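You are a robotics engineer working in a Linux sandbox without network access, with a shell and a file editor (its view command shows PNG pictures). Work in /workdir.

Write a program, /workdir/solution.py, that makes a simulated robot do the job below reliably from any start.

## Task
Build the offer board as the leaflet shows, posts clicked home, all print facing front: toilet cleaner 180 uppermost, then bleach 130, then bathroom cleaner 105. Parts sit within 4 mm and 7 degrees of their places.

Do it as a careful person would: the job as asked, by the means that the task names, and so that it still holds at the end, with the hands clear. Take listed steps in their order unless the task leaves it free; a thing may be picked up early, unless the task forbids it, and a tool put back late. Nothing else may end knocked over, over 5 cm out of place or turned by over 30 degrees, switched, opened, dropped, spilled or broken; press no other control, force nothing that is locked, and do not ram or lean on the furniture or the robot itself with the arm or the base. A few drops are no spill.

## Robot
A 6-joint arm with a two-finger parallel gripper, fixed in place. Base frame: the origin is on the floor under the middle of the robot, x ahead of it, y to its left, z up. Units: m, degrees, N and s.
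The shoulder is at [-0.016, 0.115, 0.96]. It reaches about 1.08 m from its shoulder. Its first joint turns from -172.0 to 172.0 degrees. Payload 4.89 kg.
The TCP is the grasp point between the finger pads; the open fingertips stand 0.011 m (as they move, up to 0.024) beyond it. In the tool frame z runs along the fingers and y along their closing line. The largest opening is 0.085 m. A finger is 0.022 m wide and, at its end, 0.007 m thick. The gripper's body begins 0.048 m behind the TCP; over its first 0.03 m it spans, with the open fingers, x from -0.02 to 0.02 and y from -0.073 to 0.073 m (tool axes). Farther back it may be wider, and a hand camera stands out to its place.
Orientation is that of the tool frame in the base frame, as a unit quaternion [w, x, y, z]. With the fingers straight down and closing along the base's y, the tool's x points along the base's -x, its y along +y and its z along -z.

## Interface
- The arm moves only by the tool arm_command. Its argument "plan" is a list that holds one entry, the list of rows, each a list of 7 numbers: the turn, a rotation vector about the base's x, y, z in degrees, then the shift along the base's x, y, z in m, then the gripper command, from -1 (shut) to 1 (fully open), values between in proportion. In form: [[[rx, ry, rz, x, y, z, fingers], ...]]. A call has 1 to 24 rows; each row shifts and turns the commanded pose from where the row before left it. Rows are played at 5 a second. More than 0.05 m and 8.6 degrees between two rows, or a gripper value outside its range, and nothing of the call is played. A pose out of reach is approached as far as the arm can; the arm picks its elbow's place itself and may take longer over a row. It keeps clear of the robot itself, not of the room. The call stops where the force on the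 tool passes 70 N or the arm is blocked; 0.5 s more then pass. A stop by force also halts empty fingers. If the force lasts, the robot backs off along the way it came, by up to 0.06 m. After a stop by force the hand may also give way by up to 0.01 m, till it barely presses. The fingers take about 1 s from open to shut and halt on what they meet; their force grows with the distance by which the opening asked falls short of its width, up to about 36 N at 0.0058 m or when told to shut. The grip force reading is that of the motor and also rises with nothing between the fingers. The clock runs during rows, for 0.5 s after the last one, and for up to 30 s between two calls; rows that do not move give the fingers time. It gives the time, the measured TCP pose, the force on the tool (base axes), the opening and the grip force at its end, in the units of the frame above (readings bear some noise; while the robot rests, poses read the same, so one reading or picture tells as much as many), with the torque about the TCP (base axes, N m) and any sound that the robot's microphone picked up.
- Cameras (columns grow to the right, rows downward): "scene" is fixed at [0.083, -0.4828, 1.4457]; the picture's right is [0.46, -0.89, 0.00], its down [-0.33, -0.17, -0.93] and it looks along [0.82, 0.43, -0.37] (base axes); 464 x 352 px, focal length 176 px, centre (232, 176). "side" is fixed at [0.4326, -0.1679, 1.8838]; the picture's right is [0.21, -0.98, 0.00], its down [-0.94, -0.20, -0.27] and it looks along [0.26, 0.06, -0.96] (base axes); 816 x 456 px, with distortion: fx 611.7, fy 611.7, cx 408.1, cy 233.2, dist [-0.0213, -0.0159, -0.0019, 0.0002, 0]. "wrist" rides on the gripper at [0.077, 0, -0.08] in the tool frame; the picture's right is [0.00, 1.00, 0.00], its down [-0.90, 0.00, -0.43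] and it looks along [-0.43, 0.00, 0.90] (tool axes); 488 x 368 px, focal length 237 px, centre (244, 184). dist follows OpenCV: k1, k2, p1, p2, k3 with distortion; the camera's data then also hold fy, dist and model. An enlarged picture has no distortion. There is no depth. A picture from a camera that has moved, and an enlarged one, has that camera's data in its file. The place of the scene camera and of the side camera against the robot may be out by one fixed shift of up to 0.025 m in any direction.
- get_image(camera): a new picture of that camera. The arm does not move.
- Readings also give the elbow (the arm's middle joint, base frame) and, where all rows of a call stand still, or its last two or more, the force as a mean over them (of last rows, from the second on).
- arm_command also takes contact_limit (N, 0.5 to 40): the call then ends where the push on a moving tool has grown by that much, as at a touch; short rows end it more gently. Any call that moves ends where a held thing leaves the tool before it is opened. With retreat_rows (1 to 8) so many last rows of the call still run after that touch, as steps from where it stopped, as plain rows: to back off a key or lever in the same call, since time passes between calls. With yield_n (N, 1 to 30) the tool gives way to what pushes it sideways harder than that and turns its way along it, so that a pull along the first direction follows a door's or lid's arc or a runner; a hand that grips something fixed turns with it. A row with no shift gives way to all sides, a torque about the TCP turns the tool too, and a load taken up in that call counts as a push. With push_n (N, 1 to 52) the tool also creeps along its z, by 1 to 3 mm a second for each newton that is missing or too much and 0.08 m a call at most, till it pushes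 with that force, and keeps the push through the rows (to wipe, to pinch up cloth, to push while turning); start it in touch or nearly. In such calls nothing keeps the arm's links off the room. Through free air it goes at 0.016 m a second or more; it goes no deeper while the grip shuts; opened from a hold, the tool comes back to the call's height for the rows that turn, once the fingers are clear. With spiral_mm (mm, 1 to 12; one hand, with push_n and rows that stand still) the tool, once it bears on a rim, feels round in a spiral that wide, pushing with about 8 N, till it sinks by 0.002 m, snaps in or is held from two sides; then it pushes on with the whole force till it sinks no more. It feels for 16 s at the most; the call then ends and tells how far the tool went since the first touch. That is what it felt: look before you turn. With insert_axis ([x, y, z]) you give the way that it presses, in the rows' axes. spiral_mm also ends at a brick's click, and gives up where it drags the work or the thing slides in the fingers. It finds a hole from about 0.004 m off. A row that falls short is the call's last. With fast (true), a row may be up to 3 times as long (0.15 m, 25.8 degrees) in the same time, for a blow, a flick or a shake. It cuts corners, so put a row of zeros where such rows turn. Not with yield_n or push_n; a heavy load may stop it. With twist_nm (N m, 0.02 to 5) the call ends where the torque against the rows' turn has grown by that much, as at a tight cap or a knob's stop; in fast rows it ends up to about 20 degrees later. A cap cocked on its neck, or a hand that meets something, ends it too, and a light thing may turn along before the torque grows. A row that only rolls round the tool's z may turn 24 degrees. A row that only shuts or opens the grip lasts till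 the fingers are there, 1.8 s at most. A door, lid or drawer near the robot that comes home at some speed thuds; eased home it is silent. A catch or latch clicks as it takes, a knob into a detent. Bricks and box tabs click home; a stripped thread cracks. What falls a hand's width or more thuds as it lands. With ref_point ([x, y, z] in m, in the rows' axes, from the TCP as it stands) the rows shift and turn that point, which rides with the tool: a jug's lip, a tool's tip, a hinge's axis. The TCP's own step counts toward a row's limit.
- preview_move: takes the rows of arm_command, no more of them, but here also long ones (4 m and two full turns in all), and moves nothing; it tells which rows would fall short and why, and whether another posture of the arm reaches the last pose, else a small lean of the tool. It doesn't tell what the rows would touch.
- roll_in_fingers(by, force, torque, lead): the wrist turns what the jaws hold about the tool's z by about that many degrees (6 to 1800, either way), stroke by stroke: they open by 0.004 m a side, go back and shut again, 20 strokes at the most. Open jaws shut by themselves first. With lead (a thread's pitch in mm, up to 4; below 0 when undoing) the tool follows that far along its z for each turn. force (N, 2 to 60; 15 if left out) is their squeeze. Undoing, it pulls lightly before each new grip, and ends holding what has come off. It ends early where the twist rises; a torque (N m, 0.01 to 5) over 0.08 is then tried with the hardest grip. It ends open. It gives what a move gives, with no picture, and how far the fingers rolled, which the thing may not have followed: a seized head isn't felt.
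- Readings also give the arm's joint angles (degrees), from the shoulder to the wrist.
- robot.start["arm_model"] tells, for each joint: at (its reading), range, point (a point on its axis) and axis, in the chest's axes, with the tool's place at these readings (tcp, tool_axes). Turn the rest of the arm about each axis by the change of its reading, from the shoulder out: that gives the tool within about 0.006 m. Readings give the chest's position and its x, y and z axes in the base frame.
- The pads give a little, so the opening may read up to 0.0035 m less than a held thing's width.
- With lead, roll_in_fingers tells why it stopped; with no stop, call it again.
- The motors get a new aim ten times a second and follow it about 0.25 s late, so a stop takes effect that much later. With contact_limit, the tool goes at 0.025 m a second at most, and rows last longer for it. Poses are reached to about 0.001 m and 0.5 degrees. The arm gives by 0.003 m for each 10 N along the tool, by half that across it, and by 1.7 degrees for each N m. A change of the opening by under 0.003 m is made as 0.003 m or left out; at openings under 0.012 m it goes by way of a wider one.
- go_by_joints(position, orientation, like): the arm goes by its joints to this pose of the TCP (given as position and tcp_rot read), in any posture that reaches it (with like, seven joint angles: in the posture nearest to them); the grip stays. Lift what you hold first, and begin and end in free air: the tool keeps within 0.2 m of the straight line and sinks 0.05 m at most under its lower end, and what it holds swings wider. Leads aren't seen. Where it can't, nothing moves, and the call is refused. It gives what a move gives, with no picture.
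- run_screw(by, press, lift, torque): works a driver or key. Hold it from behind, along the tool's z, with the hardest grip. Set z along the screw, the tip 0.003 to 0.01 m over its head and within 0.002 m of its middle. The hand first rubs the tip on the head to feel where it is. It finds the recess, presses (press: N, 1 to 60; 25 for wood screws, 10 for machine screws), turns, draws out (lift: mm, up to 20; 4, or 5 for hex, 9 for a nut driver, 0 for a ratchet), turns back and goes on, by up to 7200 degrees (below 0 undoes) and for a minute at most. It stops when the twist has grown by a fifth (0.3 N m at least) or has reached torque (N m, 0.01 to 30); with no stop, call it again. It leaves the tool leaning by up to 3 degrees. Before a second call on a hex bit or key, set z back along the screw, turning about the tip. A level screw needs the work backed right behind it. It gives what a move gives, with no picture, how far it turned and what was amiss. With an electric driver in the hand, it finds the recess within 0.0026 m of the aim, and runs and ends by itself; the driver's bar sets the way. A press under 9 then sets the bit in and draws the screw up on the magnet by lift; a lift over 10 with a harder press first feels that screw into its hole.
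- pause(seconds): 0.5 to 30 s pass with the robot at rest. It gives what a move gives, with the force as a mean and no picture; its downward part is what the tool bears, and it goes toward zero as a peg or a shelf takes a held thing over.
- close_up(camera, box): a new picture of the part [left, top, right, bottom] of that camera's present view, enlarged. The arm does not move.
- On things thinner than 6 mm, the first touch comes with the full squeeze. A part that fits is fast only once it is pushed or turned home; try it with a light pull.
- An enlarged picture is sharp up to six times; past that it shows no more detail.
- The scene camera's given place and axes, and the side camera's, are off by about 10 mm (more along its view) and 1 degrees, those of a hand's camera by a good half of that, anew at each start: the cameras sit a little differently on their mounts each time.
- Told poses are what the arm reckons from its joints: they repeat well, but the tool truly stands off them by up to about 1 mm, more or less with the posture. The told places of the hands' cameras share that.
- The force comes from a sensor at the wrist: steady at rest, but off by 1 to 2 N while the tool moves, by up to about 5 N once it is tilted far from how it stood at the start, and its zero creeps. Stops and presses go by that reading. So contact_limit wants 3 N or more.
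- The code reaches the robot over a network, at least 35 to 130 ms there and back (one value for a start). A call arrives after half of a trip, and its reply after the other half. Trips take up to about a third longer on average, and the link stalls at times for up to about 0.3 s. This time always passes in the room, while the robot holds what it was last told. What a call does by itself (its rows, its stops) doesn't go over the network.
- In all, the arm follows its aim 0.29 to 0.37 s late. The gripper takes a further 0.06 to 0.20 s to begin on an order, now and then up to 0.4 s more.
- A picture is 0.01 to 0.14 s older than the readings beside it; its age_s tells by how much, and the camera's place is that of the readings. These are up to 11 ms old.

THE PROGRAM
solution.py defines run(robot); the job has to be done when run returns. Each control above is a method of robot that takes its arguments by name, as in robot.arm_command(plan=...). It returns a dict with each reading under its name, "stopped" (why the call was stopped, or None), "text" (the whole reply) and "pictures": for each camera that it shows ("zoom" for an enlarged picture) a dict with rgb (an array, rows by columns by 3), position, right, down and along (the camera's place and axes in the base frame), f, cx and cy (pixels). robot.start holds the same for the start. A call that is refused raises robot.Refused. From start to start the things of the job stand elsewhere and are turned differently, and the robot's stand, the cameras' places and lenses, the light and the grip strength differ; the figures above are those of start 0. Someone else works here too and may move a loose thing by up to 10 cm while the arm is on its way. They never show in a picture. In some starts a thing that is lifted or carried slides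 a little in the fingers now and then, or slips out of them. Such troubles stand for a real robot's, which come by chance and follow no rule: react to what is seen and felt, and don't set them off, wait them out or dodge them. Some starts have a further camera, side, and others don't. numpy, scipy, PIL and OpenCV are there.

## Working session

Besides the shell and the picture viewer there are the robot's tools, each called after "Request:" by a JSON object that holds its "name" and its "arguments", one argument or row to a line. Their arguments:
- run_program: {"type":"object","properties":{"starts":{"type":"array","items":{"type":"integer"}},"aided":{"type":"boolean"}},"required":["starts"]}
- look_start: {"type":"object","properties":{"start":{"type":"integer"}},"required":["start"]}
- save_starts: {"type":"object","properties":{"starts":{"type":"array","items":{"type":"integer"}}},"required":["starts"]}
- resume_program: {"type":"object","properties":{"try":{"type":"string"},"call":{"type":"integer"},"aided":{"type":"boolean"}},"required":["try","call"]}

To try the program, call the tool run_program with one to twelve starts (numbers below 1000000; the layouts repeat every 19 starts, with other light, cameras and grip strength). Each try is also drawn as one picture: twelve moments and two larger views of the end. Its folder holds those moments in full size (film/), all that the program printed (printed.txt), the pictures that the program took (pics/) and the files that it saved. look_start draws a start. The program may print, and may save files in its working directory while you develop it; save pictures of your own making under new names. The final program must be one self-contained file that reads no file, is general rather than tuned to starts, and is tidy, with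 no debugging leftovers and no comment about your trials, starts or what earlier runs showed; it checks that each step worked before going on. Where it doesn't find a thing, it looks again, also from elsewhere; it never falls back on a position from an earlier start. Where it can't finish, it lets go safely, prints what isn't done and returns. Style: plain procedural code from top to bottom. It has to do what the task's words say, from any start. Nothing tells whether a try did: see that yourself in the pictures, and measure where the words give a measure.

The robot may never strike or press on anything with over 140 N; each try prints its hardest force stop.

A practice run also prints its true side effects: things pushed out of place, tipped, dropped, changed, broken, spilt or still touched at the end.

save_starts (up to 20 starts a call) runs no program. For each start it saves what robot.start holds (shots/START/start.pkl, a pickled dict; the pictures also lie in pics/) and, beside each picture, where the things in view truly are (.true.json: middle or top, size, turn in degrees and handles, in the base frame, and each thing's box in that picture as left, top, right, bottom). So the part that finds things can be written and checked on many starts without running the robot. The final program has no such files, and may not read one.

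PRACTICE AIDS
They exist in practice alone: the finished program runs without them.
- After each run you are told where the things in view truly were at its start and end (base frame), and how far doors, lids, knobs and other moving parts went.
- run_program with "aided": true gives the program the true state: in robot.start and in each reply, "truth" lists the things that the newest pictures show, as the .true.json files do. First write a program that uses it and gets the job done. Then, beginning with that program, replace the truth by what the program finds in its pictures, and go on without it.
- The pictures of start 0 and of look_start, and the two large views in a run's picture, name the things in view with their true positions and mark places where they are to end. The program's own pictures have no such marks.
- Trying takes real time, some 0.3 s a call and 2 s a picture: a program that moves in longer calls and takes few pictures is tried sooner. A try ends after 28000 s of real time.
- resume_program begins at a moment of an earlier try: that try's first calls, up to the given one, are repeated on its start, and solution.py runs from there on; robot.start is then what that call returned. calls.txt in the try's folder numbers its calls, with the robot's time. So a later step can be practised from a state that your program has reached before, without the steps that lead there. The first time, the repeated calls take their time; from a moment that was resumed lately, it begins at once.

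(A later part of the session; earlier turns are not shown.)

```bash
cd /workdir && cat src/10_head.py src/20_shapes.py src/25_world.py src/30_arm.py
```

```text
"""Builds the offer board of the leaflet: posts, three priced panels, header, caps and star.

Every part is found and measured with the wrist camera, by fitting its known shape to the
pictures. Poses are 4 x 4 matrices. A part's own axes are those it has in the finished board
(x to the back, y to the left, z up), with the origin in the middle of its lower edge.
"""
from functools import cache
from itertools import groupby, product
from types import SimpleNamespace

import cv2
import numpy as np
from scipy.ndimage import gaussian_filter1d, map_coordinates
from scipy.optimize import least_squares
from scipy.spatial.transform import Rotation

job = SimpleNamespace(random=np.random.default_rng(0))


class Setback(Exception):
    """A step did not work; the text says why."""


# ---------------------------------------------------------------- poses and boxes

def shift(x=0.0, y=0.0, z=0.0):
    pose = np.eye(4)
    pose[:3, 3] = x, y, z
    return pose


def turn(x=0.0, y=0.0, z=0.0):
    """The pose of a rotation vector in degrees."""
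    pose = np.eye(4)
    pose[:3, :3] = Rotation.from_rotvec([x, y, z], degrees=True).as_matrix()
    return pose


def inverse(pose):
    return np.linalg.inv(pose)


def apply(pose, points):
    return np.asarray(points) @ pose[:3, :3].T + pose[:3, 3]


def turn_between(a, b):
    """The rotation vector (degrees, base axes) that takes pose a to pose b."""
    return Rotation.from_matrix(b[:3, :3] @ a[:3, :3].T).as_rotvec(degrees=True)


def distance(a, b):
    return float(np.linalg.norm(a[:3, 3] - b[:3, 3]))


def angle(a, b):
    return float(np.linalg.norm(turn_between(a, b)))


def nudged(pose, step):
    """The pose moved in its own axes by three shifts (m) and three turns (rad)."""
    return pose @ shift(*step[:3]) @ turn(*np.degrees(step[3:]))


def box(x0, x1, y0, y1, z0, z1):
    """A set of one box. Each box is a 3 x 5 array: its axes, its middle, its half sizes."""
    low, high = np.array([x0, y0, z0]), np.array([x1, y1, z1])
    return np.c_[np.eye(3), (low + high) / 2, np.abs(high - low) / 2][None]


def joined(*sets):
    return np.concatenate([np.zeros((0, 3, 5)), *sets])


def placed(pose, boxes):
    boxes = boxes.copy()
    boxes[:, :, :4] = pose[:3, :3] @ boxes[:, :, :4]
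    boxes[:, :, 3] += pose[:3, 3]
    return boxes


def corners(boxes):
    signs = np.array([[x, y, z] for x in (-1, 1) for y in (-1, 1) for z in (-1, 1)])
    return np.einsum("nij,nkj->nki", boxes[:, :, :3], signs * boxes[:, None, :, 4]) + boxes[:, None, :, 3]


def gap(first, second, limit=0.03):
    """The least distance between two sets of boxes, up to the limit; below 0 they overlap."""
    reach = [np.einsum("nij,nj->ni", np.abs(s[:, :, :3]), s[:, :, 4]) for s in (first, second)]
    apart = np.abs(first[:, None, :, 3] - second[None, :, :, 3]) - reach[0][:, None] - reach[1][None]
    i, j = np.nonzero(apart.max(2) < limit)
    if not len(i):
        return limit
    a, b = first[i], second[j]
    axes_a, axes_b = a[:, :, :3].transpose(0, 2, 1), b[:, :, :3].transpose(0, 2, 1)
    crossed = np.cross(axes_a[:, :, None], axes_b[:, None]).reshape(-1, 9, 3)
    crossed /= np.maximum(np.linalg.norm(crossed, axis=2, keepdims=True), 1e-6)
    axes = np.concatenate([axes_a, axes_b, crossed], 1)
    free = np.abs(axes @ (a[:, :, 3:4] - b[:, :, 3:4]))
    for s in (a, b):
        free -= np.abs(axes @ s[:, :, :3]) @ s[:, :, 4:]
    free[np.linalg.norm(axes, axis=2) < 0.5] = -1.0
    return min(limit, float(free.max(1).min()))


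def hidden(eye, points, boxes):
    """Which of the points some box hides from the eye."""
    start = np.einsum("nij,ni->nj", boxes[:, :, :3], eye - boxes[:, :, 3])[:, None]
    way = (points - eye) @ boxes[:, :, :3]
    way[np.abs(way) < 1e-9] = 1e-9
    half = np.maximum(boxes[:, None, :, 4] - 0.0002, 0)
    a, b = (-half - start) / way, (half - start) / way
    enter, leave = np.minimum(a, b).max(2), np.maximum(a, b).min(2)
    return ((enter < leave) & (enter < 1) & (leave > 0)).any(0)


# ---------------------------------------------------------------- the kit

def outline(points):
    points = np.array(points, float)
    return np.stack([points, np.roll(points, -1, 0)], 1)


def level_outline(half_x, half_y, z, x=0.0, y=0.0):
    return outline([(x + i * half_x, y + j * half_y, z) for i, j in ((-1, -1), (1, -1), (1, 1), (-1, 1))])


def box_edges(boxes):
    pairs = [(i, i | bit) for i in range(8) for bit in (1, 2, 4) if not i & bit]
    return corners(boxes)[:, pairs].reshape(-1, 2, 3)


def shape(boxes, *edges):
    """Solid boxes, which hide and collide, and the edges that show in pictures."""
    points = corners(boxes).reshape(-1, 3)
    return SimpleNamespace(boxes=boxes, edges=np.concatenate(edges), middle=(points.min(0) + points.max(0)) / 2,
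                           size=np.linalg.norm(np.ptp(points, axis=0)))


OFFERS = [("bathroom cleaner", "orange", "105"), ("bleach", "blue", "130"), ("toilet cleaner", "teal", "180")]
POST_Y = (0.111, -0.111)
POST_LENGTH = 0.2155
SOCKET_DEPTH = 0.015
PANEL_HEIGHT = 0.05
SLOT_X, SLOT_Y = -0.0206, (-0.002, -0.036, -0.070)
LEDGE_TOP, SLOT_FLOOR = 0.010, 0.003
HEADER_TOP, STAR_DEPTH = 0.053, 0.012
CAP_DEPTH = 0.01


def base_shape():
    """The base, with its origin on top, midway between the sockets."""
    slab = box(-0.05, 0.04, -0.14, 0.14, -0.0195, 0)
    stripe = outline([(-0.0502, 0.1355 * i, z) for i, z in ((-1, -0.0037), (1, -0.0037), (1, -0.0167), (-1, -0.0167))])
    return shape(slab, box_edges(slab), stripe, *[level_outline(0.0093, 0.0133, 0, y=y) for y in POST_Y])


def post_shape():
    bar = box(-0.008, 0.008, -0.012, 0.012, 0, POST_LENGTH)
    grooves = box_edges(box(-0.0023, 0.0023, -0.012, 0.012, 0.02, POST_LENGTH - 0.005))
    return shape(bar, [e for e in box_edges(bar) if e[:, 2].min() < 0.1],
                 [e for e in grooves if e[0, 2] != e[1, 2]], level_outline(0.0028, 0.0011, POST_LENGTH),
                 *[level_outline(0.00165, 0.012, POST_LENGTH, x=x) for x in (-0.00635, 0.00635)])


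def panel_shape():
    boxes = joined(box(-0.002, 0.002, -0.1075, 0.1075, 0, PANEL_HEIGHT),
                   box(-0.028, -0.002, -0.092, 0.092, 0, LEDGE_TOP))
    return shape(boxes, box_edges(boxes), *[level_outline(0.0035, 0.0147, LEDGE_TOP, SLOT_X, y) for y in SLOT_Y])


def header_shape():
    boxes = joined(box(-0.002, 0.002, -0.1075, 0.1075, 0, 0.04), box(-0.007, 0.007, -0.016, 0.016, 0.039, HEADER_TOP))
    return shape(boxes, box_edges(boxes), level_outline(0.0035, 0.0095, HEADER_TOP))


def tile_shape():
    plate = box(-0.002, 0.002, -0.013, 0.013, 0, 0.04)
    return shape(plate, box_edges(plate))


def cap_shape():
    block = box(-0.012, 0.012, -0.016, 0.016, 0, 0.016)
    return shape(block, box_edges(block), level_outline(0.0095, 0.0135, 0))


def star_shape():
    square = box(-0.002, 0.002, -0.0208, 0.0208, -0.0208, 0.0208)
    boxes = joined(*[placed(shift(z=0.044) @ turn(x=a), square) for a in (15, 45, 75)],
                   box(-0.002, 0.002, -0.008, 0.008, 0, 0.03))
    rim = [((0.024 if k % 2 else 0.03) * np.sin(k * np.pi / 12),
            0.044 + (0.024 if k % 2 else 0.03) * np.cos(k * np.pi / 12)) for k in range(-10, 11)]
    rim += [(0.008, 0.0205), (0.008, 0.0), (-0.008, 0.0), (-0.008, 0.0205)]
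    return shape(boxes, *[outline([(x, y, z) for y, z in rim]) for x in (-0.002, 0.002)],
                 [[(-0.002, y, z), (0.002, y, z)] for y, z in rim])


SHAPES = {"base": base_shape(), "post": post_shape(), "panel": panel_shape(), "header": header_shape(),
          "tile": tile_shape(), "cap": cap_shape(), "star": star_shape()}
# The turns that lay each kind on a side, and those that leave its outline the same.
SIX_SIDES = [turn(), turn(y=90), turn(y=-90), turn(x=90), turn(x=-90), turn(x=180)]
RESTS = {"base": [turn()], "post": [turn(), turn(y=90), turn(x=90)], "panel": [turn(), turn(y=90), turn(y=-123)],
         "header": [turn(), turn(y=83), turn(y=97)], "tile": [turn(), turn(y=90), turn(x=90)],
         "cap": [turn(), turn(y=90), turn(x=90)], "star": [turn(), turn(y=90)]}
LOOKALIKES = {"post": [turn(x=180)], "cap": [turn(x=180)], "header": [turn(z=180)], "star": [turn(z=180)],
              "tile": [turn(x=180), turn(y=180), turn(z=180)], "panel": [], "base": []}
# The printed field on the front of a part: half its width, its lower and its upper end.
PRINT_FIELDS = {"tile": (0.0115, 0.01, 0.038), "header": (0.08, 0.012, 0.032), "star": (0.019, 0.036, 0.052)}
DIGITS = dict(zip("01234578", np.array([[[dot == "#" for dot in cell] for cell in row.split()] for row in """
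    ...####... ...####... ...####... ...####... .....###.. .#######.. .########. ...####...
    ..######.. ...####... ..######.. ..######.. ....####.. .#######.. .########. ..######..
    .###..###. ....###... .###..###. ..##..###. ....####.. .###...... ......##.. .###..###.
    .##....##. ....###... ..#...###. ......###. ...#####.. .###...... ......##.. .###..###.
    .##....##. ....###... ......###. .....###.. ..###.##.. .#######.. .....###.. ..######..
    .##....##. ....###... .....###.. ....####.. ..##..##.. .########. .....##... ..######..
    .##....##. ....###... .....###.. ....####.. .###..##.. .###..###. ....###... .###..###.
    .##....##. ....###... ....###... ......###. ####.####. ......###. ....##.... .###..###.
    .###..###. ....###... ..####.... ..#...###. #########. ..#...###. ...###.... .###..###.
    .########. ....###... .######... .###..###. .########. .########. ...###.... .########.
    ..######.. ....###... .########. ..######.. ......##.. ..######.. ...##..... ..######..
    ...####... ....###... .########. ...####... ......##.. ...####... ...##..... ...####...
    """.strip().splitlines()], np.float32).transpose(1, 0, 2)))


# ---------------------------------------------------------------- what stands where

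# The table, the tray and its holders, in axes that lie on top of the base as it comes on the tray.
TRAY_TOP, TABLE_TOP = -0.022, -0.031
TABLE = box(-0.237, 0.5, -0.62, 0.62, -0.1, TABLE_TOP)
TRAY = joined(box(-0.2, 0.12, -0.41, 0.41, TABLE_TOP, TRAY_TOP), box(-0.185, -0.049, -0.385, -0.16, TRAY_TOP, -0.013),
              box(-0.162, -0.138, -0.025, 0.025, TRAY_TOP, -0.013), box(0.066, 0.094, 0.17, 0.4, TRAY_TOP, -0.012),
              box(0.035, 0.085, -0.3475, -0.1975, TRAY_TOP, -0.005))
# Room that the arm keeps out of: the cloths and the leaflet behind the tray, and beyond the table's ends.
KEEP_OUT = joined(box(0.17, 0.5, -0.6, 0.6, -0.031, 0.05),
                  placed(shift(0.165, 0, -0.031) @ turn(y=24), box(0, 0.2, -0.56, -0.07, 0, 0.31)),
                  box(-0.237, 0.5, -0.9, -0.66, -0.1, 1), box(-0.237, 0.5, 0.72, 0.9, -0.1, 0.3))
HOLDERS = {"post": [shift(0.06, y, -0.02) for y in (-0.225, -0.32)],
           "tile": [shift(x, y, -0.02) for x in (-0.165, -0.117, -0.069) for y in (-0.185, -0.243, -0.301, -0.359)],
           "header": [shift(0.08, 0.285, -0.02)], "star": [shift(-0.15, 0, -0.02)], "panel": [], "cap": []}
HOLDER_DEPTHS = {"post": 0.015, "tile": 0.007, "header": 0.008, "star": 0.007}


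def new_part(name, kind, colour, parent=None, seat=None, entry=0.0, digit=None):
    """A part ends at its seat in the parent's axes, which lies by entry under where it first touches."""
    part = SimpleNamespace(name=name, kind=kind, colour=colour, shape=SHAPES[kind], parent=parent, seat=seat,
                           entry=entry, digit=digit, pose=None, last_seen=None, sure=False, home=False,
                           clicked=False)
    job.parts.append(part)
    return part


def list_parts():
    """The base, the parts in the order of the leaflet, and the spare figures."""
    job.parts = []
    base = job.base = new_part("base", "base", "dark")
    posts = [new_part(f"{side} post", "post", "grey", base, shift(0, y, -SOCKET_DEPTH), SOCKET_DEPTH)
             for side, y in zip(("left", "right"), POST_Y)]
    post_top = POST_LENGTH - SOCKET_DEPTH
    for row, (name, colour, price) in enumerate(OFFERS):
        level = row * PANEL_HEIGHT
        panel = new_part(f"{name} panel", "panel", colour, base, shift(z=level), post_top - level)
        for digit, y in zip(price, SLOT_Y):
            new_part(f"figure {digit} for the {name}", "tile", "white", panel, shift(SLOT_X, y, SLOT_FLOOR),
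                     LEDGE_TOP - SLOT_FLOOR, digit)
    level = len(OFFERS) * PANEL_HEIGHT
    header = new_part("header", "header", "yellow", base, shift(z=level), post_top - level)
    for post in posts:
        new_part(f"cap of the {post.name}", "cap", "dark", post, shift(z=POST_LENGTH - CAP_DEPTH), CAP_DEPTH)
    new_part("star", "star", "red", header, shift(z=HEADER_TOP - STAR_DEPTH), STAR_DEPTH)
    for digit in DIGITS:
        if not any(digit in price for _, _, price in OFFERS):
            new_part(f"spare figure {digit}", "tile", "white", digit=digit)


def move_part(part, pose):
    """Corrects the pose of a part, and that of all that is built onto it."""
    for child in job.parts:
        if child.parent is part and child.home:
            move_part(child, pose @ inverse(part.pose) @ child.pose)
    part.pose = pose


def lose(part, pose):
    part.pose, part.last_seen, part.sure, part.home = None, middle_of(part, pose), False, False


def ancestors(part):
    return [part.parent, *ancestors(part.parent)] if part.parent else []


def goal_of(part):
    parent = part.parent
    return (parent.pose if parent.home else goal_of(parent)) @ part.seat


def middle_of(part, pose):
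    return apply(pose, part.shape.middle)


def points_of(part, pose):
    return corners(placed(pose, part.shape.boxes)).reshape(-1, 3)


def known_parts(*but):
    """All parts that have been found, but for these and the one in the hand."""
    return [part for part in job.parts if part.pose is not None and not any(part is p for p in (job.held, *but))]


def part_boxes(*but):
    return joined(*[placed(part.pose, part.shape.boxes) for part in known_parts(*but)])


def floors():
    """The level things on which a part can lie."""
    base = [] if job.base.pose is None else [placed(job.base.pose, job.base.shape.boxes)]
    return joined(placed(job.tray, TABLE), placed(job.tray, TRAY), *base)


def solids(*but):
    return joined(placed(job.tray, joined(TABLE, TRAY)), part_boxes(*but))


def obstacles(*but):
    return joined(solids(*but), placed(job.tray, joined(KEEP_OUT, job.unexplored)))


def level_at(points):
    """The height of the floor under each point."""
    level = np.full(points.shape[:-1], floors()[0, 2, 3] + TABLE[0, 2, 4])
    for floor in floors():
        over = np.all(np.abs((points - floor[:, 3]) @ floor[:, :2]) < floor[:2, 4], -1)
        level = np.where(over, np.maximum(level, floor[2, 3] + floor[2, 4]), level)
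    return level
# ---------------------------------------------------------------- the arm and the hand

SHOULDER = np.array([0.06, 0.0, 0.96])
UPPER_ARM, FOREARM, WRIST_SIDE, WRIST_LINK, WRIST_TO_TCP = 0.425, 0.392, 0.134, 0.1, 0.242
JOINT_LOW = np.radians([-100, -45, 10, -20, 25, -170])
JOINT_HIGH = np.radians([100, 100, 155, 262, 155, 170])
FULL_OPENING = 0.085
UP = np.array([0.0, 0.0, 1.0])
DOWNWARD = turn(y=180)


def joints_for(tool):
    """The joint angles (rad, elbow up) that give this tool pose, or None if it is out of reach."""
    wrist = tool[:3, 3] - WRIST_TO_TCP * tool[:3, 2] - SHOULDER
    radius = np.hypot(wrist[0], wrist[1])
    if radius < 0.2:
        return None
    pan = np.arctan2(wrist[1], wrist[0]) - np.arcsin(WRIST_SIDE / radius)
    ahead, left = np.array([np.cos(pan), np.sin(pan), 0]), np.array([-np.sin(pan), np.cos(pan), 0])
    forward, sideways, upward = tool[:3, 2] @ ahead, tool[:3, 2] @ left, tool[2, 2]
    slope = np.arctan2(-forward, -upward)
    link = np.cos(slope) * ahead - np.sin(slope) * UP
    out, high = (wrist - WRIST_LINK * link) @ ahead, (wrist - WRIST_LINK * link)[2]
    bend = (out ** 2 + high ** 2 - UPPER_ARM ** 2 - FOREARM ** 2) / (2 * UPPER_ARM * FOREARM)
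    if abs(bend) > 1:
        return None
    elbow = np.arccos(bend)
    lift = np.arctan2(out, high) - np.arctan2(FOREARM * np.sin(elbow), UPPER_ARM + FOREARM * bend)
    roll = np.arctan2(tool[:3, 1] @ link, -tool[:3, 0] @ link)
    joints = np.array([pan, lift, elbow, lift + elbow - slope, np.arccos(sideways), roll])
    return joints if np.all(joints > JOINT_LOW) and np.all(joints < JOINT_HIGH) else None


def arm_frames(joints):
    """Frames at the elbow, at the forearm's end and at the wrist's middle, and the tool's pose."""
    pan, lift, elbow, wrist, swing, roll = np.degrees(joints)
    at_elbow = shift(*SHOULDER) @ turn(z=pan) @ turn(y=lift) @ shift(z=UPPER_ARM) @ turn(y=elbow)
    at_end = at_elbow @ shift(z=FOREARM) @ turn(y=-wrist)
    at_wrist = at_end @ shift(WRIST_LINK, WRIST_SIDE) @ turn(x=90 - swing)
    return at_elbow, at_end, at_wrist, at_wrist @ shift(z=-WRIST_TO_TCP) @ DOWNWARD @ turn(z=roll)


def fingertip(opening):
    """How far the fingertips stand beyond the TCP."""
    return np.sqrt(0.057 ** 2 - (opening / 2 - 0.0057) ** 2) - 0.033


def hand_boxes(opening):
    """Fingers, linkage, body and camera of the hand in the tool frame; the two pads come first."""
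    half, tip = opening / 2, fingertip(opening)
    links = [(0.011, 0.007, 0.038, 0.0), (0.008, 0.0132, 0.04, 0.007), (0.017, 0.017, 0.056, 0.036),
             (0.012, 0.032, 0.056, 0.040)]
    fingers = [box(-x, x, side * half, side * (half + y), tip - back, tip - front)
               for x, y, back, front in links for side in (-1, 1)]
    wide = 0.052 + half * 0.52
    return joined(*fingers, box(-0.02, 0.02, -wide, wide, -0.06, tip - 0.056),
                  box(-0.02, 0.02, -0.069, 0.069, -0.108, -0.052),
                  box(-0.04, 0.04, -0.021, 0.021, -0.2, -0.088), box(-0.021, 0.021, -0.04, 0.04, -0.2, -0.088),
                  box(-0.032, 0.032, -0.032, 0.032, -0.2, -0.088), box(-0.048, 0, -0.01, 0.01, -0.19, -0.17),
                  box(-0.064, -0.03, -0.02, 0.02, -0.135, -0.078),
                  box(0.062, 0.103, -0.019, 0.019, -0.128, -0.081), box(0.03, 0.07, -0.01, 0.01, -0.142, -0.11))


STAND = box(-0.2, 0.19, -0.15, 0.15, 0, 1.0)
FOREARM_BOX = box(-0.04, 0.04, -0.033, 0.047, 0.0, FOREARM)
WRIST_BOXES = box(-0.042, 0.042, -0.055, 0.18, -0.042, 0.042), box(-0.11, 0.042, -0.042, 0.042, -0.06, 0.06)


def robot_boxes(tool, hand):
    """The boxes of the hand and of the outer arm at a tool pose, or None if it is out of reach."""
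    joints = joints_for(tool)
    if joints is None:
        return None
    at_elbow, at_end, at_wrist, _ = arm_frames(joints)
    hand, forearm = placed(tool, hand), placed(at_elbow, FOREARM_BOX)
    wrist = joined(placed(at_end, WRIST_BOXES[0]), placed(at_wrist, WRIST_BOXES[1]))
    if joints[3] > np.pi and min(gap(hand, forearm), gap(joined(forearm, wrist), STAND)) < 0.008:
        return None
    return joined(hand, forearm, wrist)


def clearance(tools, hand, obstacles):
    """The least gap between the robot and the obstacles over these tool poses; -1 if out of reach."""
    sets = [robot_boxes(tool, hand) for tool in tools]
    return -1.0 if any(s is None for s in sets) else gap(joined(*sets), obstacles)


# ---------------------------------------------------------------- moving

def note(reply):
    """Keeps the readings of a reply."""
    w, x, y, z = reply["tcp_rot"]
    job.tool = shift(*reply["position"])
    job.tool[:3, :3] = Rotation.from_quat([x, y, z, w]).as_matrix()
    job.force = np.array(reply.get("mean force", reply["force"]))
    job.opening = reply["grip_width"]
    job.clicked |= any(word in reply["text"].partition("heard:")[2] for word in ("snap", "click"))
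    if job.held and job.opening < 0.4 * job.move.grip.width:
        part, job.held, job.aim = job.held, None, job.tool
        lose(part, job.tool @ job.in_hand)
        raise Setback("it slipped out of the fingers")


def play(tools, rest=0, **options):
    """Moves the commanded pose through these tool poses, a row each. False if it was stopped."""
    fingers = float(np.clip(2 * job.asked_opening / FULL_OPENING - 1, -1, 1))
    tools = [job.aim, *tools]
    tools += [tools[-1]] * rest
    for first in range(0, len(tools) - 1, 24):
        batch = tools[first:first + 25]
        rows = [[*turn_between(a, b).tolist(), *(b[:3, 3] - a[:3, 3]).tolist(), fingers]
                for a, b in zip(batch, batch[1:])]
        reply = job.robot.arm_command(plan=[rows], **options)
        note(reply)
        if reply["stopped"] or "out of reach" in reply["text"]:
            job.aim = job.tool
            if "on the row's line" in reply["text"]:
                way = [pose for a, b in zip(batch, batch[1:]) for pose in line(a, b, 0.0002)]
                job.aim = min(way, key=lambda pose: distance(pose, job.tool))
            return False
        job.aim = batch[-1]
    return True


def line(a, b, step=0.02):
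    """Tool poses on the straight way from a (left out) to b."""
    count = int(np.ceil(max(distance(a, b) / step, angle(a, b) / min(7.0, step * 500), 1) - 1e-6))
    rotation, poses = turn_between(a, b), []
    for share in np.arange(1, count + 1) / count:
        pose = turn(*rotation * share) @ a
        pose[:3, 3] = a[:3, 3] + share * (b[:3, 3] - a[:3, 3])
        poses.append(pose)
    return poses


def swing(a, b):
    """Tool poses from a (left out) to b with the joints turning evenly, starting and ending gently."""
    start, end = joints_for(a), joints_for(b)
    if start is None or end is None:
        return None
    count = int(max(distance(a, b) / 0.03, angle(a, b) / 5.5)) + 2
    while True:
        shares = np.linspace(0, 1, count + 1)[1:]
        shares -= 0.6 * np.sin(2 * np.pi * shares) / (2 * np.pi)
        poses = [arm_frames(start + share * (end - start))[3] for share in shares]
        if all(distance(p, q) < 0.048 and angle(p, q) < 8.4 for p, q in zip([a] + poses, poses)):
            return poses
        count += 1 + count // 8


def set_fingers(opening):
    job.asked_opening = opening
    play([], rest=3)
```

```bash
cd /workdir && cat src/35_route.py src/40_fit.py src/45_calibrate.py
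```

```text
def lifted(tool, height):
    """The tool pose raised, and drawn back toward the robot if reach demands it."""
    inward = np.r_[SHOULDER[:2] - tool[:2, 3], 0]
    for back in np.arange(0, 0.2, 0.02):
        pose = shift(*(inward / np.linalg.norm(inward) * back + height * UP)) @ tool
        if joints_for(pose) is not None:
            return pose
    return tool


def in_lane(tool, lane):
    """The tool pose drawn forward to a lane that runs along the front of the board."""
    behind = apply(inverse(job.tray), tool[:3, 3])[0] - lane
    return shift(*-max(behind, 0) * job.tray[:3, 0]) @ tool


def room_along(stops, hand, things, step):
    """The least gap to the things on straight ways between these tool poses."""
    return clearance([pose for a, b in zip(stops, stops[1:]) for pose in line(a, b, step)], hand, things)


def route(start, goal, hand, things):
    """Tool poses on the lowest way clear of the things: up, across and down. None if there is none."""
    tight = [np.clip(clearance([end], hand, things) - 0.001, 0.002, 0.012) for end in (start, goal)]
    for (roomy, least), level in product(((0.029, 0.018), (0.012, 0.01)), np.arange(0.0, 0.42, 0.02)):
        top = min(start[2, 3], goal[2, 3]) + level
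        first, last = [lifted(end, max(top - end[2, 3], 0)) for end in (start, goal)]
        if (clearance([first, last], hand, things) < least
                or room_along([start, first], hand, things, 0.005) < tight[0]
                or room_along([last, goal], hand, things, 0.005) < tight[1]):
            continue
        for lane in (1.0, -0.11, -0.15) if job.held else (1.0,):
            stops = [first, in_lane(first, lane), in_lane(last, lane), last]
            legs = [[b] if np.allclose(a, b) else swing(a, b) for a, b in zip(stops, stops[1:])]
            if None in legs:
                continue
            across = sum(legs, [])
            midway = [pose for pose in across if min(distance(pose, first), distance(pose, last)) > 0.06]
            if clearance(midway, hand, things) >= roomy and room_along(across, hand, things, 0.015) >= least - 0.002:
                return line(start, first, 0.025) + across + line(last, goal, 0.025)
    return None


def carried_boxes():
    """The hand and what it holds, the latter also as low as it may slide."""
    hand = joined(hand_boxes(job.opening), hand_boxes(job.asked_opening)[:9])
    if job.held is None:
        return hand
    sunk = shift(*job.tool[2, :3] * -0.012) @ job.in_hand
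    return joined(hand, placed(job.in_hand, job.held.shape.boxes), placed(sunk, job.held.shape.boxes))


def travel(goal):
    """Takes the hand through free air to the goal, feeling its way where it passes near things."""
    hand, things = carried_boxes(), obstacles()
    path = route(job.aim, goal, hand, things)
    if path is None:
        raise Setback("there is no free way for the arm")
    near = [clearance([pose], hand, things) < 0.016 for pose in [job.aim] + path]
    steps = [(near[k] or near[k + 1], pose) for k, pose in enumerate(path)]
    for guarded, group in groupby(steps, key=lambda step: step[0]):
        if not play([pose for _, pose in group], rest=1, **({"contact_limit": 10} if guarded else {})):
            raise Setback("the arm was stopped on its way")
    if distance(job.aim, job.tool) > 0.0025 or angle(job.aim, job.tool) > 1:
        job.aim = job.tool
        feel_to(goal, 10)


def feel_to(goal, limit):
    """A straight move that must meet nothing before its end."""
    if not play(line(job.aim, goal, 0.005), rest=1, contact_limit=limit) and distance(job.tool, goal) > 0.003:
        raise Setback("the hand met something")


def drawn_back(tool, by):
    """The tool pose clear of a part that was let go: straight up if the fingers point down."""
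    steep = tool[2, 2] < -0.8 and abs(tool[2, 1]) < 0.3
    return shift(z=by) @ tool if steep else tool @ shift(z=-by)


def get_clear(least):
    """Lifts what is held, or draws the empty hand back, at least so far and on into free air."""
    hand, things = carried_boxes(), obstacles()
    ends = [shift(z=by) @ job.aim if job.held else drawn_back(job.aim, by) for by in np.arange(least, 0.27, 0.01)]
    feel_to(next((end for end in ends if clearance([end], hand, things) > 0.005), ends[0]), 25)


def viewpoint(target, yaw, slope, span, offset=12):
    """The tool pose whose camera sees the target from this far, along this heading and slope."""
    eye = apply(shift(*target) @ turn(z=yaw) @ turn(y=-slope), span * UP)
    axes = turn(z=yaw) @ turn(y=offset - slope) @ DOWNWARD
    return shift(*(eye - apply(axes, job.mount[:3, 3]))) @ axes


# ---------------------------------------------------------------- pictures and fitting shapes to them

def camera_pose(picture):
    pose = shift(*picture["position"])
    pose[:3, :3] = Rotation.from_matrix(np.c_[picture["right"], picture["down"], picture["along"]]).as_matrix()
    return pose


def as_view(picture):
    """A wrist picture with the tool pose and the finger opening at which it was taken."""
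    rgb = np.asarray(picture["rgb"])
    tool = camera_pose(picture) @ inverse(job.told_mount)
    tool[:3, 3] = job.tool[:3, 3]
    return SimpleNamespace(rgb=rgb, image=np.sqrt(rgb.astype(np.float32) * 255), f=picture["f"], tool=tool,
                           centre=np.array([picture["cx"] - 0.5, picture["cy"] - 0.5]), opening=job.opening)


def project(view, points, mount=None):
    """Pixels and depths of points."""
    local = apply(inverse(view.tool @ (job.mount if mount is None else mount)), points)
    return view.centre + view.f * local[..., :2] / np.maximum(local[..., 2:], 0.01), local[..., 2]


def eye_of(view):
    return (view.tool @ job.mount)[:3, 3]


def on_level(view, pixels, z):
    """Where the rays of these pixels meet a level plane."""
    flat = (np.asarray(pixels) - view.centre) / view.f
    rays = np.concatenate([flat, np.ones_like(flat[..., :1])], -1) @ (view.tool @ job.mount)[:3, :3].T
    return eye_of(view) + rays * (z - eye_of(view)[2]) / np.minimum(rays[..., 2:], -0.01)


def in_picture(view, pixels, border=0):
    return np.all((pixels >= border) & (pixels <= np.array(view.rgb.shape[1::-1]) - 1 - border), -1)


def snap(points=None, margin=0.01):
    """A wrist picture, enlarged to the part of it that holds the points."""
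    height, width = job.lens.rgb.shape[:2]
    size = np.array([width, height], float)
    low, span = np.zeros(2), size
    if points is not None:
        job.lens.tool = job.tool
        pixels, depths = project(job.lens, np.reshape(points, (-1, 3)))
        pad = job.lens.f * margin / np.maximum(depths, 0.05)[:, None]
        first, last = np.clip((pixels - pad).min(0), 0, size), np.clip((pixels + pad).max(0), 0, size)
        span = size * np.clip(((last - first) / size).max(), 1 / 6, 1)
        low = np.clip((first + last - span) / 2, 0, size - span)
    reply = job.robot.close_up(camera="wrist", box=[*low.tolist(), *(low + span).tolist()])
    return as_view(reply["pictures"]["zoom"])


def edge_points(model, pose, view, blockers):
    """Points (in the part's axes) on the edges that show, their picture normals and their weights."""
    depth = max(project(view, apply(pose, model.middle))[1], 0.08)
    ways = model.edges[:, 1] - model.edges[:, 0]
    counts = np.clip(np.linalg.norm(ways, axis=1) * view.f / depth / 7, 3, 150).astype(int)
    edge = np.repeat(np.arange(len(counts)), counts)
    shares = np.concatenate([(np.arange(n) + 1) / (n + 1) for n in counts])
    points = model.edges[edge, 0] + shares[:, None] * ways[edge]
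    world = apply(pose, points)
    pixels, depths = project(view, world)
    along = project(view, apply(pose, points + 1e-3 * ways[edge]))[0] - pixels
    length = np.linalg.norm(along, axis=1)
    keep = np.nonzero(in_picture(view, pixels, 5) & (depths > 0.03) & (length > 0.005))[0]
    solids = joined(placed(pose, model.boxes), blockers, placed(view.tool, hand_boxes(view.opening)[:-2]))
    keep = keep[~hidden(eye_of(view), world[keep], solids)]
    keep = keep[::1 + len(keep) // 450]
    normals = along[keep, ::-1] * (-1, 1) / length[keep, None]
    per_edge = np.bincount(edge[keep], minlength=len(counts))[edge[keep]]
    return points[keep], normals, per_edge ** -0.5


def colour_steps(view, pixels, normals, reach):
    """The offsets (px) and strengths (0 to 1) of the clearest colour steps along each normal."""
    offsets = np.arange(-reach - 3, reach + 4, dtype=np.float32)
    tangents = normals[:, ::-1] * (1, -1)
    profile = 0
    for side in (-2, -1, 0, 1, 2):
        grid = ((pixels + side * tangents)[:, None] + offsets[:, None] * normals[:, None]).astype(np.float32)
        profile = profile + cv2.remap(view.image, grid, None, cv2.INTER_LINEAR, borderMode=cv2.BORDER_REPLICATE) / 5
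    slope = np.linalg.norm(gaussian_filter1d(profile, 0.9, axis=1, order=1), axis=2)
    noise = max(np.percentile(slope, 25), 0.25)
    before, here, after = slope[:, 2:-4], slope[:, 3:-3], slope[:, 4:-2]
    peaks = np.where((here > before) & (here >= after), np.maximum(here - 2.5 * noise, 0), 0)
    places = offsets[3:-3] + 0.5 * (before - after) / np.minimum(before - 2 * here + after, -1e-6)
    best = np.argsort(-peaks, axis=1)[:, :7]
    peaks = np.take_along_axis(peaks, best, 1)
    return np.take_along_axis(places, best, 1), peaks / (peaks + 2.5 * noise + 0.5)


def fit_shape(model, pose, views, doubt, blockers=joined(), pivot=None):
    """Moves a shape till its edges lie on the colour steps of the views.

    doubt holds the expected errors of the pose: three shifts (mm) and three turns (degrees) about
    the pivot frame, by default level at the part's middle. The result has the pose, the share of
    the shown edges that found a step (support) and the matches for each view.
    """
    pivot = shift(*apply(pose, model.middle)) if pivot is None else pivot
    sigma = np.r_[np.array(doubt[:3]) / 1000, np.radians(doubt[3:])]
    held_at = inverse(pivot) @ pose
    random, state = np.random.default_rng(0), np.zeros(6)
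    result = SimpleNamespace(pose=pose, support=0.0, weight=0.0, evidence=0.0, matches=[])
    for breadth, tries in ((1.0, 400), (0.3, 60), (0.05, 1)):
        pose = nudged(pivot, state * sigma) @ held_at
        rows, sampled = [], []
        for view in views:
            points, normals, weights = edge_points(model, pose, view, blockers)
            if len(points) < 3:
                continue
            pixels, depths = project(view, apply(pose, points))
            moved = [apply(nudged(pivot, (state + 0.01 * e) * sigma) @ held_at, points) for e in np.eye(6)]
            slopes = ((project(view, np.array(moved))[0] - pixels) * normals).sum(2).T / 0.01
            spread = np.linalg.norm(slopes, axis=1) * breadth
            reach = int(np.clip(2.5 * np.percentile(spread, 90) + 4, 6, 60))
            blur = np.maximum(0.8, (0.00015 if len(views) > 1 else 0.00005) * view.f / depths)
            rows.append((slopes, weights, blur, spread, *colour_steps(view, pixels, normals, reach)))
            sampled.append((view, points, pixels, normals))
        if not rows:
            return result
        slopes, weights, blur, spread, places, strengths = map(np.concatenate, zip(*rows))
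        steps = random.normal(size=(tries, 6)) * breadth * np.linspace(0, 1.3, tries)[:, None]
        for k, loose in enumerate((0.3, 0.2, 0.12, 0.07, 0.04, 0.02, 0.01, 0, 0, 0)):
            width = blur + loose * spread
            misses = places - (steps @ slopes.T)[:, :, None]
            fits = strengths * np.exp(-0.5 * (misses / width[:, None]) ** 2)
            nearest = fits.argmax(2)[:, :, None]
            fits, misses = np.take_along_axis(fits, nearest, 2)[..., 0], np.take_along_axis(misses, nearest, 2)[..., 0]
            scores = fits @ weights - 0.5 * ((state + steps) ** 2).sum(1)
            order = np.argsort(-scores)[:max(1, len(steps) * 2 // 3) if k > 1 else None]
            steps, fits, misses = steps[order], fits[order], misses[order]
            pull = (fits * weights / width ** 2)[:, :, None] * slopes
            normal = pull.transpose(0, 2, 1) @ slopes + np.eye(6)
            steps = steps + np.linalg.solve(normal, ((pull * misses[:, :, None]).sum(1) - state - steps)[..., None])[..., 0]
        state = state + steps[0]
    result.pose = nudged(pivot, state * sigma) @ held_at
    result.support, result.weight = float(fits[0] @ weights / weights.sum()), float(weights.sum())
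    result.evidence = (result.support - 0.3) * result.weight
    found = misses[0] + slopes @ steps[0]
    for view, points, pixels, normals in sampled:
        count = len(points)
        good = fits[0, :count] > 0.3
        result.matches.append((view, points[good], (pixels + found[:count, None] * normals)[good], normals[good]))
        found, fits = found[count:], fits[:, count:]
    return result


def best_fit(model, seeds, views, doubt, blockers=joined()):
    """The best of the fits from several first guesses, fitted once more."""
    best = max((fit_shape(model, seed, views, doubt, blockers) for seed in seeds), key=lambda fit: fit.evidence)
    return fit_shape(model, best.pose, views, np.minimum(doubt, 2), blockers)


def calibrate(base, views):
    """Finds the base's pose and the camera's true seat on the hand from views on all sides."""
    told, start, state = job.told_mount, levelled(base), np.zeros(12)
    sigma = np.array([0.05] * 3 + [0.0001, 0.0001, 0.1] + [0.006] * 3 + [0.012] * 3)
    for doubt in ((8, 8, 8, 1, 1, 2), (2, 2, 2, 0.3, 0.3, 0.5), (0.7, 0.7, 0.7, 0.2, 0.2, 0.2)):
        fits = [fit_shape(SHAPES["base"], base, [view], doubt) for view in views]
        matches = [match for fit in fits for match in fit.matches]

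        def misses(state):
            pose, mount = nudged(start, state[:6]), nudged(told, state[6:])
            return np.concatenate([state / sigma] + [
                ((project(view, apply(pose, points), mount)[0] - pixels) * normals).sum(1)
                for view, points, pixels, normals in matches])

        state = least_squares(misses, state, loss="soft_l1", x_scale=sigma).x
        base, job.mount = nudged(start, state[:6]), nudged(told, state[6:])
    return base, float(np.median([fit.support for fit in fits]))
```

```bash
cd /workdir && cat src/50_find.py
```

```text
# ---------------------------------------------------------------- colours and print

WOOD = np.array([0.17, -0.27])
# The least edge support and colour contrast that prove a part whose colour is not a strong one.
PROOF = {"dark": (0.42, 0.3), "white": (0.35, 0.3), "grey": (0.48, -0.3)}


def colour_logs(view):
    """Pictures of the log ratios of red and of blue to green, and of the log brightness."""
    logs = np.log(cv2.GaussianBlur(view.rgb.astype(np.float32), (0, 0), 0.8) + 4)
    return logs[..., 0] - logs[..., 1], logs[..., 2] - logs[..., 1], logs.mean(2)


def likeness(view, colour):
    """How well each pixel suits a colour, from 0 to 1, judged against the wood of the tray."""
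    red, blue, light = colour_logs(view)
    red, blue = red - job.cast[0], blue - job.cast[1]
    wood = np.hypot(red - WOOD[0], blue - WOOD[1]) < 0.12
    light -= np.median(light[wood]) if wood.mean() > 0.05 else np.median(light)
    plain = (np.hypot(red, blue) < 0.27) & (blue > -0.2)
    unlike_table = np.clip(2 - 10 * (blue - red), 0, 1) + np.clip(-3 - 3 * light, 0, 1)
    scarlet = (red > 0.55) & (blue > -0.8 * red)
    suits = {"red": scarlet, "orange": (red > 0.3) & (blue < -0.36) & ~scarlet,
             "yellow": (blue < -0.45) & (np.abs(red + 0.07) < 0.23), "teal": (red < -0.3) & (np.abs(blue - 0.04) < 0.18),
             "blue": (blue > 0.25) & (red < 0), "dark": plain * np.clip(np.minimum(0.2 - 1.3 * light, unlike_table), 0, 1),
             "white": plain * (red > -0.06) * np.clip(1.2 + 1.5 * light, 0, 1) + scarlet,
             "grey": np.maximum(plain * (red > -0.06) * np.clip(1.5 + 2 * light, 0, 1), 0.4 * wood)}[colour]
    lettered = colour not in ("dark", "grey")
    return cv2.morphologyEx(suits.astype(np.float32), cv2.MORPH_CLOSE, np.ones((5, 5) if lettered else (3, 3)))


def sample(picture, pixels, outside=0.0):
    if not pixels.size:
        return np.zeros(pixels.shape[:-1])
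    grid = np.reshape(pixels, (-1, pixels.shape[-2], 2)).astype(np.float32)
    return cv2.remap(picture, grid, None, cv2.INTER_LINEAR, borderValue=outside).reshape(pixels.shape[:-1])


def print_field(part, pose, views):
    """The redness of the part's front, 2 px a mm, from the view that shows it best; None if none does."""
    half, low, high = PRINT_FIELDS[part.kind]
    y, z = np.meshgrid(np.arange(half, -half, -0.0005), np.arange(high, low, -0.0005))
    points = apply(pose, np.stack([np.full_like(y, -0.0024), y, z], -1))
    probes, best, field = points[::8, ::8].reshape(-1, 3), 0.0, None
    for view in views:
        way = eye_of(view) - probes.mean(0)
        facing = -way @ pose[:3, 0] / np.linalg.norm(way)
        screens = joined(solids(part), placed(view.tool, hand_boxes(view.opening)[:-2]))
        shown = in_picture(view, project(view, probes)[0]) & ~hidden(eye_of(view), probes, screens)
        detail = facing * view.f / np.linalg.norm(way)
        if facing > 0.25 and shown.mean() > 0.8 and detail > best:
            best, field = detail, sample(colour_logs(view)[0], project(view, points)[0])
    return field


def digit_match(field, digit):
    """How well the front of a tile shows this digit, the right way up."""
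    pattern = cv2.GaussianBlur(cv2.resize(DIGITS[digit], None, fx=4, fy=4), (0, 0), 1.5)
    return float(cv2.matchTemplate(field, pattern, cv2.TM_CCOEFF_NORMED).max())


def print_score(part, pose, views):
    """How well the print that shows, or a blank back, bears out this pose: above 0 if it does."""
    front, back = print_field(part, pose, views), print_field(part, pose @ turn(z=180), views)
    score = 0.0 if back is None else np.clip(0.2 - 4 * back.std(), -0.5, 0.1)
    if front is not None:
        score += np.clip(8 * front.std() - 0.4, -0.5, 0.3) + (digit_match(front, part.digit) - 0.5 if part.digit else 0)
    return score


# ---------------------------------------------------------------- finding a part in pictures

def silhouette(view, boxes):
    mask = np.zeros(view.rgb.shape[:2], np.uint8)
    for pixels in project(view, corners(boxes))[0]:
        cv2.fillConvexPoly(mask, cv2.convexHull(np.round(np.clip(pixels, -9000, 9000)).astype(np.int32)), 1)
    return cv2.dilate(mask, np.ones((3, 3))) > 0


def unexplained(part, view):
    """The likeness to the part's colour; middling where the hand or another part may hide it."""
    alike = [placed(other.pose, other.shape.boxes) for other in known_parts(part)
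             if other.colour == part.colour or {other.colour, part.colour} == {"white", "red"}]
    ink = np.maximum(likeness(view, part.colour), 0.3 * silhouette(view, part_boxes(part, *ancestors(part))))
    ink[silhouette(view, joined(placed(view.tool, hand_boxes(view.opening)[:9]), *alike))] = 0.3
    return ink.astype(np.float32)


def edge_maps(view, scale):
    """Eight small pictures of how near a sharp edge runs, one for each direction."""
    image = cv2.resize(view.image, None, fx=scale, fy=scale, interpolation=cv2.INTER_AREA)
    sharp = cv2.GaussianBlur(image, (0, 0), 0.7) - cv2.GaussianBlur(image, (0, 0), 2.5)
    down, right = np.gradient(sharp, axis=(0, 1))
    steps = np.array([np.linalg.norm(np.cos(a) * down - np.sin(a) * right, axis=2) for a in np.arange(8) * np.pi / 8])
    strength = np.maximum(steps.max(0) - 2 * np.median(steps), 0)
    maps = strength / (strength + 2.5) * (steps / (steps.max(0) + 1e-6)) ** 8
    return np.array([cv2.GaussianBlur(cv2.dilate(m.astype(np.float32), np.ones((2, 2))), (0, 0), 1) for m in maps])


def inner_points(model, count=40):
    random = np.random.default_rng(0)
    boxes = model.boxes[np.arange(count) % len(model.boxes)]
    spread = np.sin(random.uniform(-1.3, 1.3, (count, 3))) * boxes[:, :, 4]
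    return boxes[:, :, 3] + np.einsum("nij,nj->ni", boxes[:, :, :3], spread)


def judge_for(part, views, inks, spot):
    """A quick function that rates many poses of the part near a spot by colour and edges."""
    model, random = part.shape, np.random.default_rng(0)
    ways = model.edges[:, 1] - model.edges[:, 0]
    lengths = np.linalg.norm(ways, axis=1)
    edge = random.choice(len(ways), 90, p=lengths ** 0.7 / (lengths ** 0.7).sum())
    points = model.edges[edge, 0] + random.uniform(0.1, 0.9, (90, 1)) * ways[edge]
    points = np.c_[np.r_[points, points + 0.01 * ways[edge], inner_points(model)], np.ones(220)].T.astype(np.float32)
    sides = Rotation.random(200, random_state=0).apply(UP)
    shows = ~np.array([hidden(model.middle + 0.4 * side, points[:3, :90].T, model.boxes) for side in sides])
    scales = [min(1.0, np.linalg.norm(eye_of(view) - spot) / view.f / (0.0007 + model.size / 200)) for view in views]
    maps = [edge_maps(view, scale) for view, scale in zip(views, scales)]

    def judge(poses):
        total = 0.0
        for view, ink, scale, edges in zip(views, inks, scales, maps):
            local = (inverse(view.tool @ job.mount) @ poses)[:, :3].astype(np.float32) @ points
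            u, v = (view.f * local[:, k] / np.maximum(local[:, 2], 0.01) + view.centre[k] for k in (0, 1))
            heading = np.arctan2(v[:, 90:180] - v[:, :90], u[:, 90:180] - u[:, :90])
            column, row = ((w[:, :90] + 0.5) * scale for w in (u, v))
            seen = (column > 0) & (column < edges.shape[2]) & (row > 0) & (row < edges.shape[1])
            toward = np.einsum("nij,ni->nj", poses[:, :3, :3], eye_of(view) - poses[:, :3] @ np.r_[model.middle, 1])
            found = edges[np.round(heading * 8 / np.pi).astype(int) % 8, (row * seen).astype(int),
                          (column * seen).astype(int)]
            total += ((found - 0.2) * seen * shows[(toward @ sides.T).argmax(1)]).mean(1) * 2
            total += sample(ink, np.stack([u[:, 180:], v[:, 180:]], -1), 0.3).mean(1) - 0.3
        return total / len(views)

    return judge


def likely_spots(part, views, inks, near, reach):
    """Points over the table, within reach of near, where the part's colour shows in the views."""
    x, y = np.meshgrid(np.arange(-0.28, 0.17, 0.003), np.arange(-0.6, 0.6, 0.003), indexing="ij")
    points = apply(job.tray, np.stack([x, y, 0 * x], -1))
    points[..., 2] = level_at(points) + (0.004 if part.kind in ("tile", "star") else 0.012)
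    pixels = [project(view, points)[0] for view in views]
    shown = sum(in_picture(view, p) for view, p in zip(views, pixels))
    share = sum(sample(ink * (ink > 0.35), p) for ink, p in zip(inks, pixels)) / np.maximum(shown, 1.5)
    width = 2.5 + part.shape.size * 10
    share = cv2.GaussianBlur(share, (0, 0), width) - 0.7 * cv2.GaussianBlur(share, (0, 0), 3 * width)
    share[np.linalg.norm(points[..., :2] - near[:2], axis=2) > reach] = 0
    spots = []
    while share.max() > 0.08 and len(spots) < 5:
        spots.append(points[np.unravel_index(share.argmax(), share.shape)].copy())
        share[np.linalg.norm(points[..., :2] - spots[-1][:2], axis=2) < min(0.6 * part.shape.size, 0.06)] = 0
    return spots


def with_middles(model, rotations, middles):
    poses = np.tile(np.eye(4), (len(middles), 1, 1))
    poses[:, :3, :3], poses[:, :3, 3] = rotations, middles - rotations @ model.middle
    return poses


def laid_down(model, poses):
    """The poses raised or lowered till the shape touches the floor."""
    points = np.r_[corners(model.boxes).reshape(-1, 3), inner_points(model, 20)] @ poses[:, :3, :3].transpose(0, 2, 1)
    points += poses[:, None, :3, 3]
    poses = poses.copy()
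    poses[:, 2, 3] += (level_at(points) - points[..., 2]).max(1)
    return poses


def resting(part, pose):
    """The pose set exactly flat on the floor, if it is nearly so."""
    axes = np.r_[pose[:3, :3].T, -pose[:3, :3].T]
    tilt = np.cross(axes[axes[:, 2].argmax()], UP)
    level = with_middles(part.shape, (turn(*np.degrees(tilt)) @ pose)[None, :3, :3], middle_of(part, pose)[None])
    flat = laid_down(part.shape, level)[0]
    return flat if np.abs(points_of(part, flat) - points_of(part, pose))[:, 2].max() < 0.002 else pose


def scattered(model, rest, spot, flat, random, count=1200):
    """Random poses of a shape that lies on one side near a spot, flat or tilted."""
    tilts = random.normal(size=(count, 3)) * (0 if flat else (min(14, 0.7 / model.size), 14, 0))
    yaws = Rotation.from_rotvec(random.uniform(0, 2 * np.pi, (count, 1)) * UP)
    rotations = (yaws * Rotation.from_rotvec(tilts, degrees=True)).as_matrix() @ rest[:3, :3]
    off_middle = np.einsum("nij,nj->ni", rotations, random.normal(size=(count, 3)) * model.boxes[0, :, 4] * 0.3)
    return laid_down(model, with_middles(model, rotations, spot + off_middle + random.normal(size=(count, 3)) * 0.004))


def climb(model, poses, judge, flat, random):
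    """Improves the best of the poses by random steps; flat ones only slide and spin on the floor."""
    stride = 0.003 + model.size / 50
    swivel = np.minimum(stride / np.maximum(model.boxes[0, [1, 2, 0], 4], model.boxes[0, [2, 0, 1], 4]), 0.25)
    poses = poses[np.argsort(-judge(poses))[:14]]
    for breadth in np.geomspace(1, 0.15, 7 if flat else 11):
        steps = random.normal(size=(len(poses) * 24, 6)) * (random.random((len(poses) * 24, 6)) < 0.6) * breadth
        steps[::24] = 0
        parents = np.repeat(poses, 24, 0)
        turns = steps[:, 5:] * swivel.min() * parents[:, 2, :3] if flat else steps[:, 3:] * swivel
        tried = with_middles(model, parents[:, :3, :3] @ Rotation.from_rotvec(turns).as_matrix(),
                             parents[:, :3] @ np.r_[model.middle, 1] + stride * steps[:, :3])
        tried = laid_down(model, tried) if flat else tried
        ratings = judge(tried).reshape(len(poses), 24)
        order = np.argsort(-ratings.max(1))[:max(4, len(poses) * 5 // 6)]
        poses = tried[order * 24 + ratings.argmax(1)[order]]
    return list(zip(ratings.max(1)[order], poses))


def colour_contrast(part, pose, views, inks):
    """How much better the part's colour suits the pixels inside its outline than those round it."""
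    points, inside, around = apply(pose, inner_points(part.shape, 120)), [], []
    for view, ink in zip(views, inks):
        pixels = project(view, points)[0]
        screens = joined(solids(part), placed(view.tool, hand_boxes(view.opening)[:-2]))
        shown = in_picture(view, pixels) & ~hidden(eye_of(view), points, screens)
        if shown.sum() > 10:
            covered = silhouette(view, placed(pose, part.shape.boxes))
            width = 1 + 2 * int(np.clip(0.005 * view.f / distance(view.tool @ job.mount, pose), 3, 12))
            rim = (cv2.dilate(covered.astype(np.uint8), np.ones((width, width))) > 0) & ~covered
            inside += list(sample(ink, pixels[shown]))
            around += [ink[rim].mean() if rim.any() else 0.0] * shown.sum()
    return float(np.mean(inside) - np.mean(around)) if inside else 0.0


def rated_fit(part, pose, views, inks, doubt, pivot=None):
    """A fit of the part, with a score for its edges and its colour, and whether both bear it out."""
    fit = fit_shape(part.shape, pose, views, doubt, solids(part), pivot)
    fit.contrast = colour_contrast(part, fit.pose, views, inks)
    fit.score = fit.weight * (fit.support - 0.2) * (1.0 if part.colour == "grey" else max(fit.contrast, 0.01))
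    fit.score *= 1.2 if resting(part, fit.pose) is not fit.pose else 1.0
    support, contrast = PROOF.get(part.colour, (0.27, 0.45))
    guides = [post for post in job.parts if post.kind == "post" and post.home and part.kind != "post"]
    apart = gap(placed(fit.pose, part.shape.boxes), part_boxes(part, *ancestors(part), *guides)) > -0.006
    refuted = any(np.linalg.norm(middle_of(part, fit.pose) - point) < 0.015 for point in job.refuted)
    fit.good = fit.support > support and fit.contrast > contrast and apart and not refuted
    return fit


def guesses(part, views, inks, near, reach):
    """A few different poses that the part may have within reach of a point, flat ones and tilted ones."""
    model, random, rated = part.shape, job.random, {True: [], False: []}
    for spot in likely_spots(part, views, inks, near, reach):
        shown = [k for k, view in enumerate(views) if in_picture(view, project(view, spot)[0], 4)]
        if len(shown) > 1:
            judge = judge_for(part, [views[k] for k in shown], [inks[k] for k in shown], spot)
            for rest, flat in product(RESTS[part.kind], rated):
                rated[flat] += climb(model, scattered(model, rest, spot, flat, random), judge, flat, random)
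    poses = []
    for flat, limit in ((True, 4), (False, 8)):
        for _, pose in sorted(rated[flat], key=lambda found: -found[0]):
            apart = [np.linalg.norm(points_of(part, pose)[:, None] - points_of(part, other), axis=2) for other in poses]
            if len(poses) < limit and all(lengths.min(1).max() > 0.004 for lengths in apart):
                poses.append(pose)
    return poses


def free_holders(part):
    """The seats in the tray's holders for this kind of part that no other part takes up."""
    seats = [job.tray @ seat for seat in HOLDERS[part.kind]]
    return [seat for seat in seats if gap(placed(seat, part.shape.boxes), part_boxes(part)) > 0.001]


def right_way_round(part, fit, views, inks):
    """Of the poses with the same outline, the one that the print or the finer edges bear out."""
    centre = shift(*part.shape.middle)
    poses = [fit.pose] + [fit.pose @ centre @ flip @ inverse(centre) for flip in LOOKALIKES[part.kind]]
    if part.kind in PRINT_FIELDS:
        fit.pose = max(poses, key=lambda pose: print_score(part, pose, views))
        return fit
    fits = [rated_fit(part, pose, views, inks, (1, 1, 1, 1, 1, 1)) for pose in poses]
    return max(fits, key=lambda fit: fit.score * (1 + 0.1 * fit.pose[2, 2]))


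def shows_other_digit(part, pose, views):
    field = print_field(part, pose, views) if part.digit else None
    return field is not None and max(digit_match(field, d) for d in DIGITS) > max(digit_match(field, part.digit), 0.55)


def find(part, views, near, reach, expected, trust):
    """The part's pose within reach of a point, or None. An expected pose with trusty support will do."""
    inks = [unexplained(part, view) for view in views]
    fits = []
    for pose in expected:
        if not shows_other_digit(part, pose, views):
            fits.append(rated_fit(part, pose, views, inks, (2, 2, 1, 1, 2, 2)))
            if fits[-1].good and fits[-1].support > trust:
                break
    else:
        fits += [rated_fit(part, pose, views, inks, (2, 2, 2, 4, 4, 4)) for pose in guesses(part, views, inks, near, reach)]
    trace("find", part.name, [f"{f.support:.2f}/{f.contrast:.2f}/{f.score:.0f}" for f in fits])
    for fit in sorted((fit for fit in fits if fit.good), key=lambda fit: -fit.score):
        pose = right_way_round(part, fit, views, inks).pose
        if not shows_other_digit(part, pose, views):
            return resting(part, pose)
    return None
```

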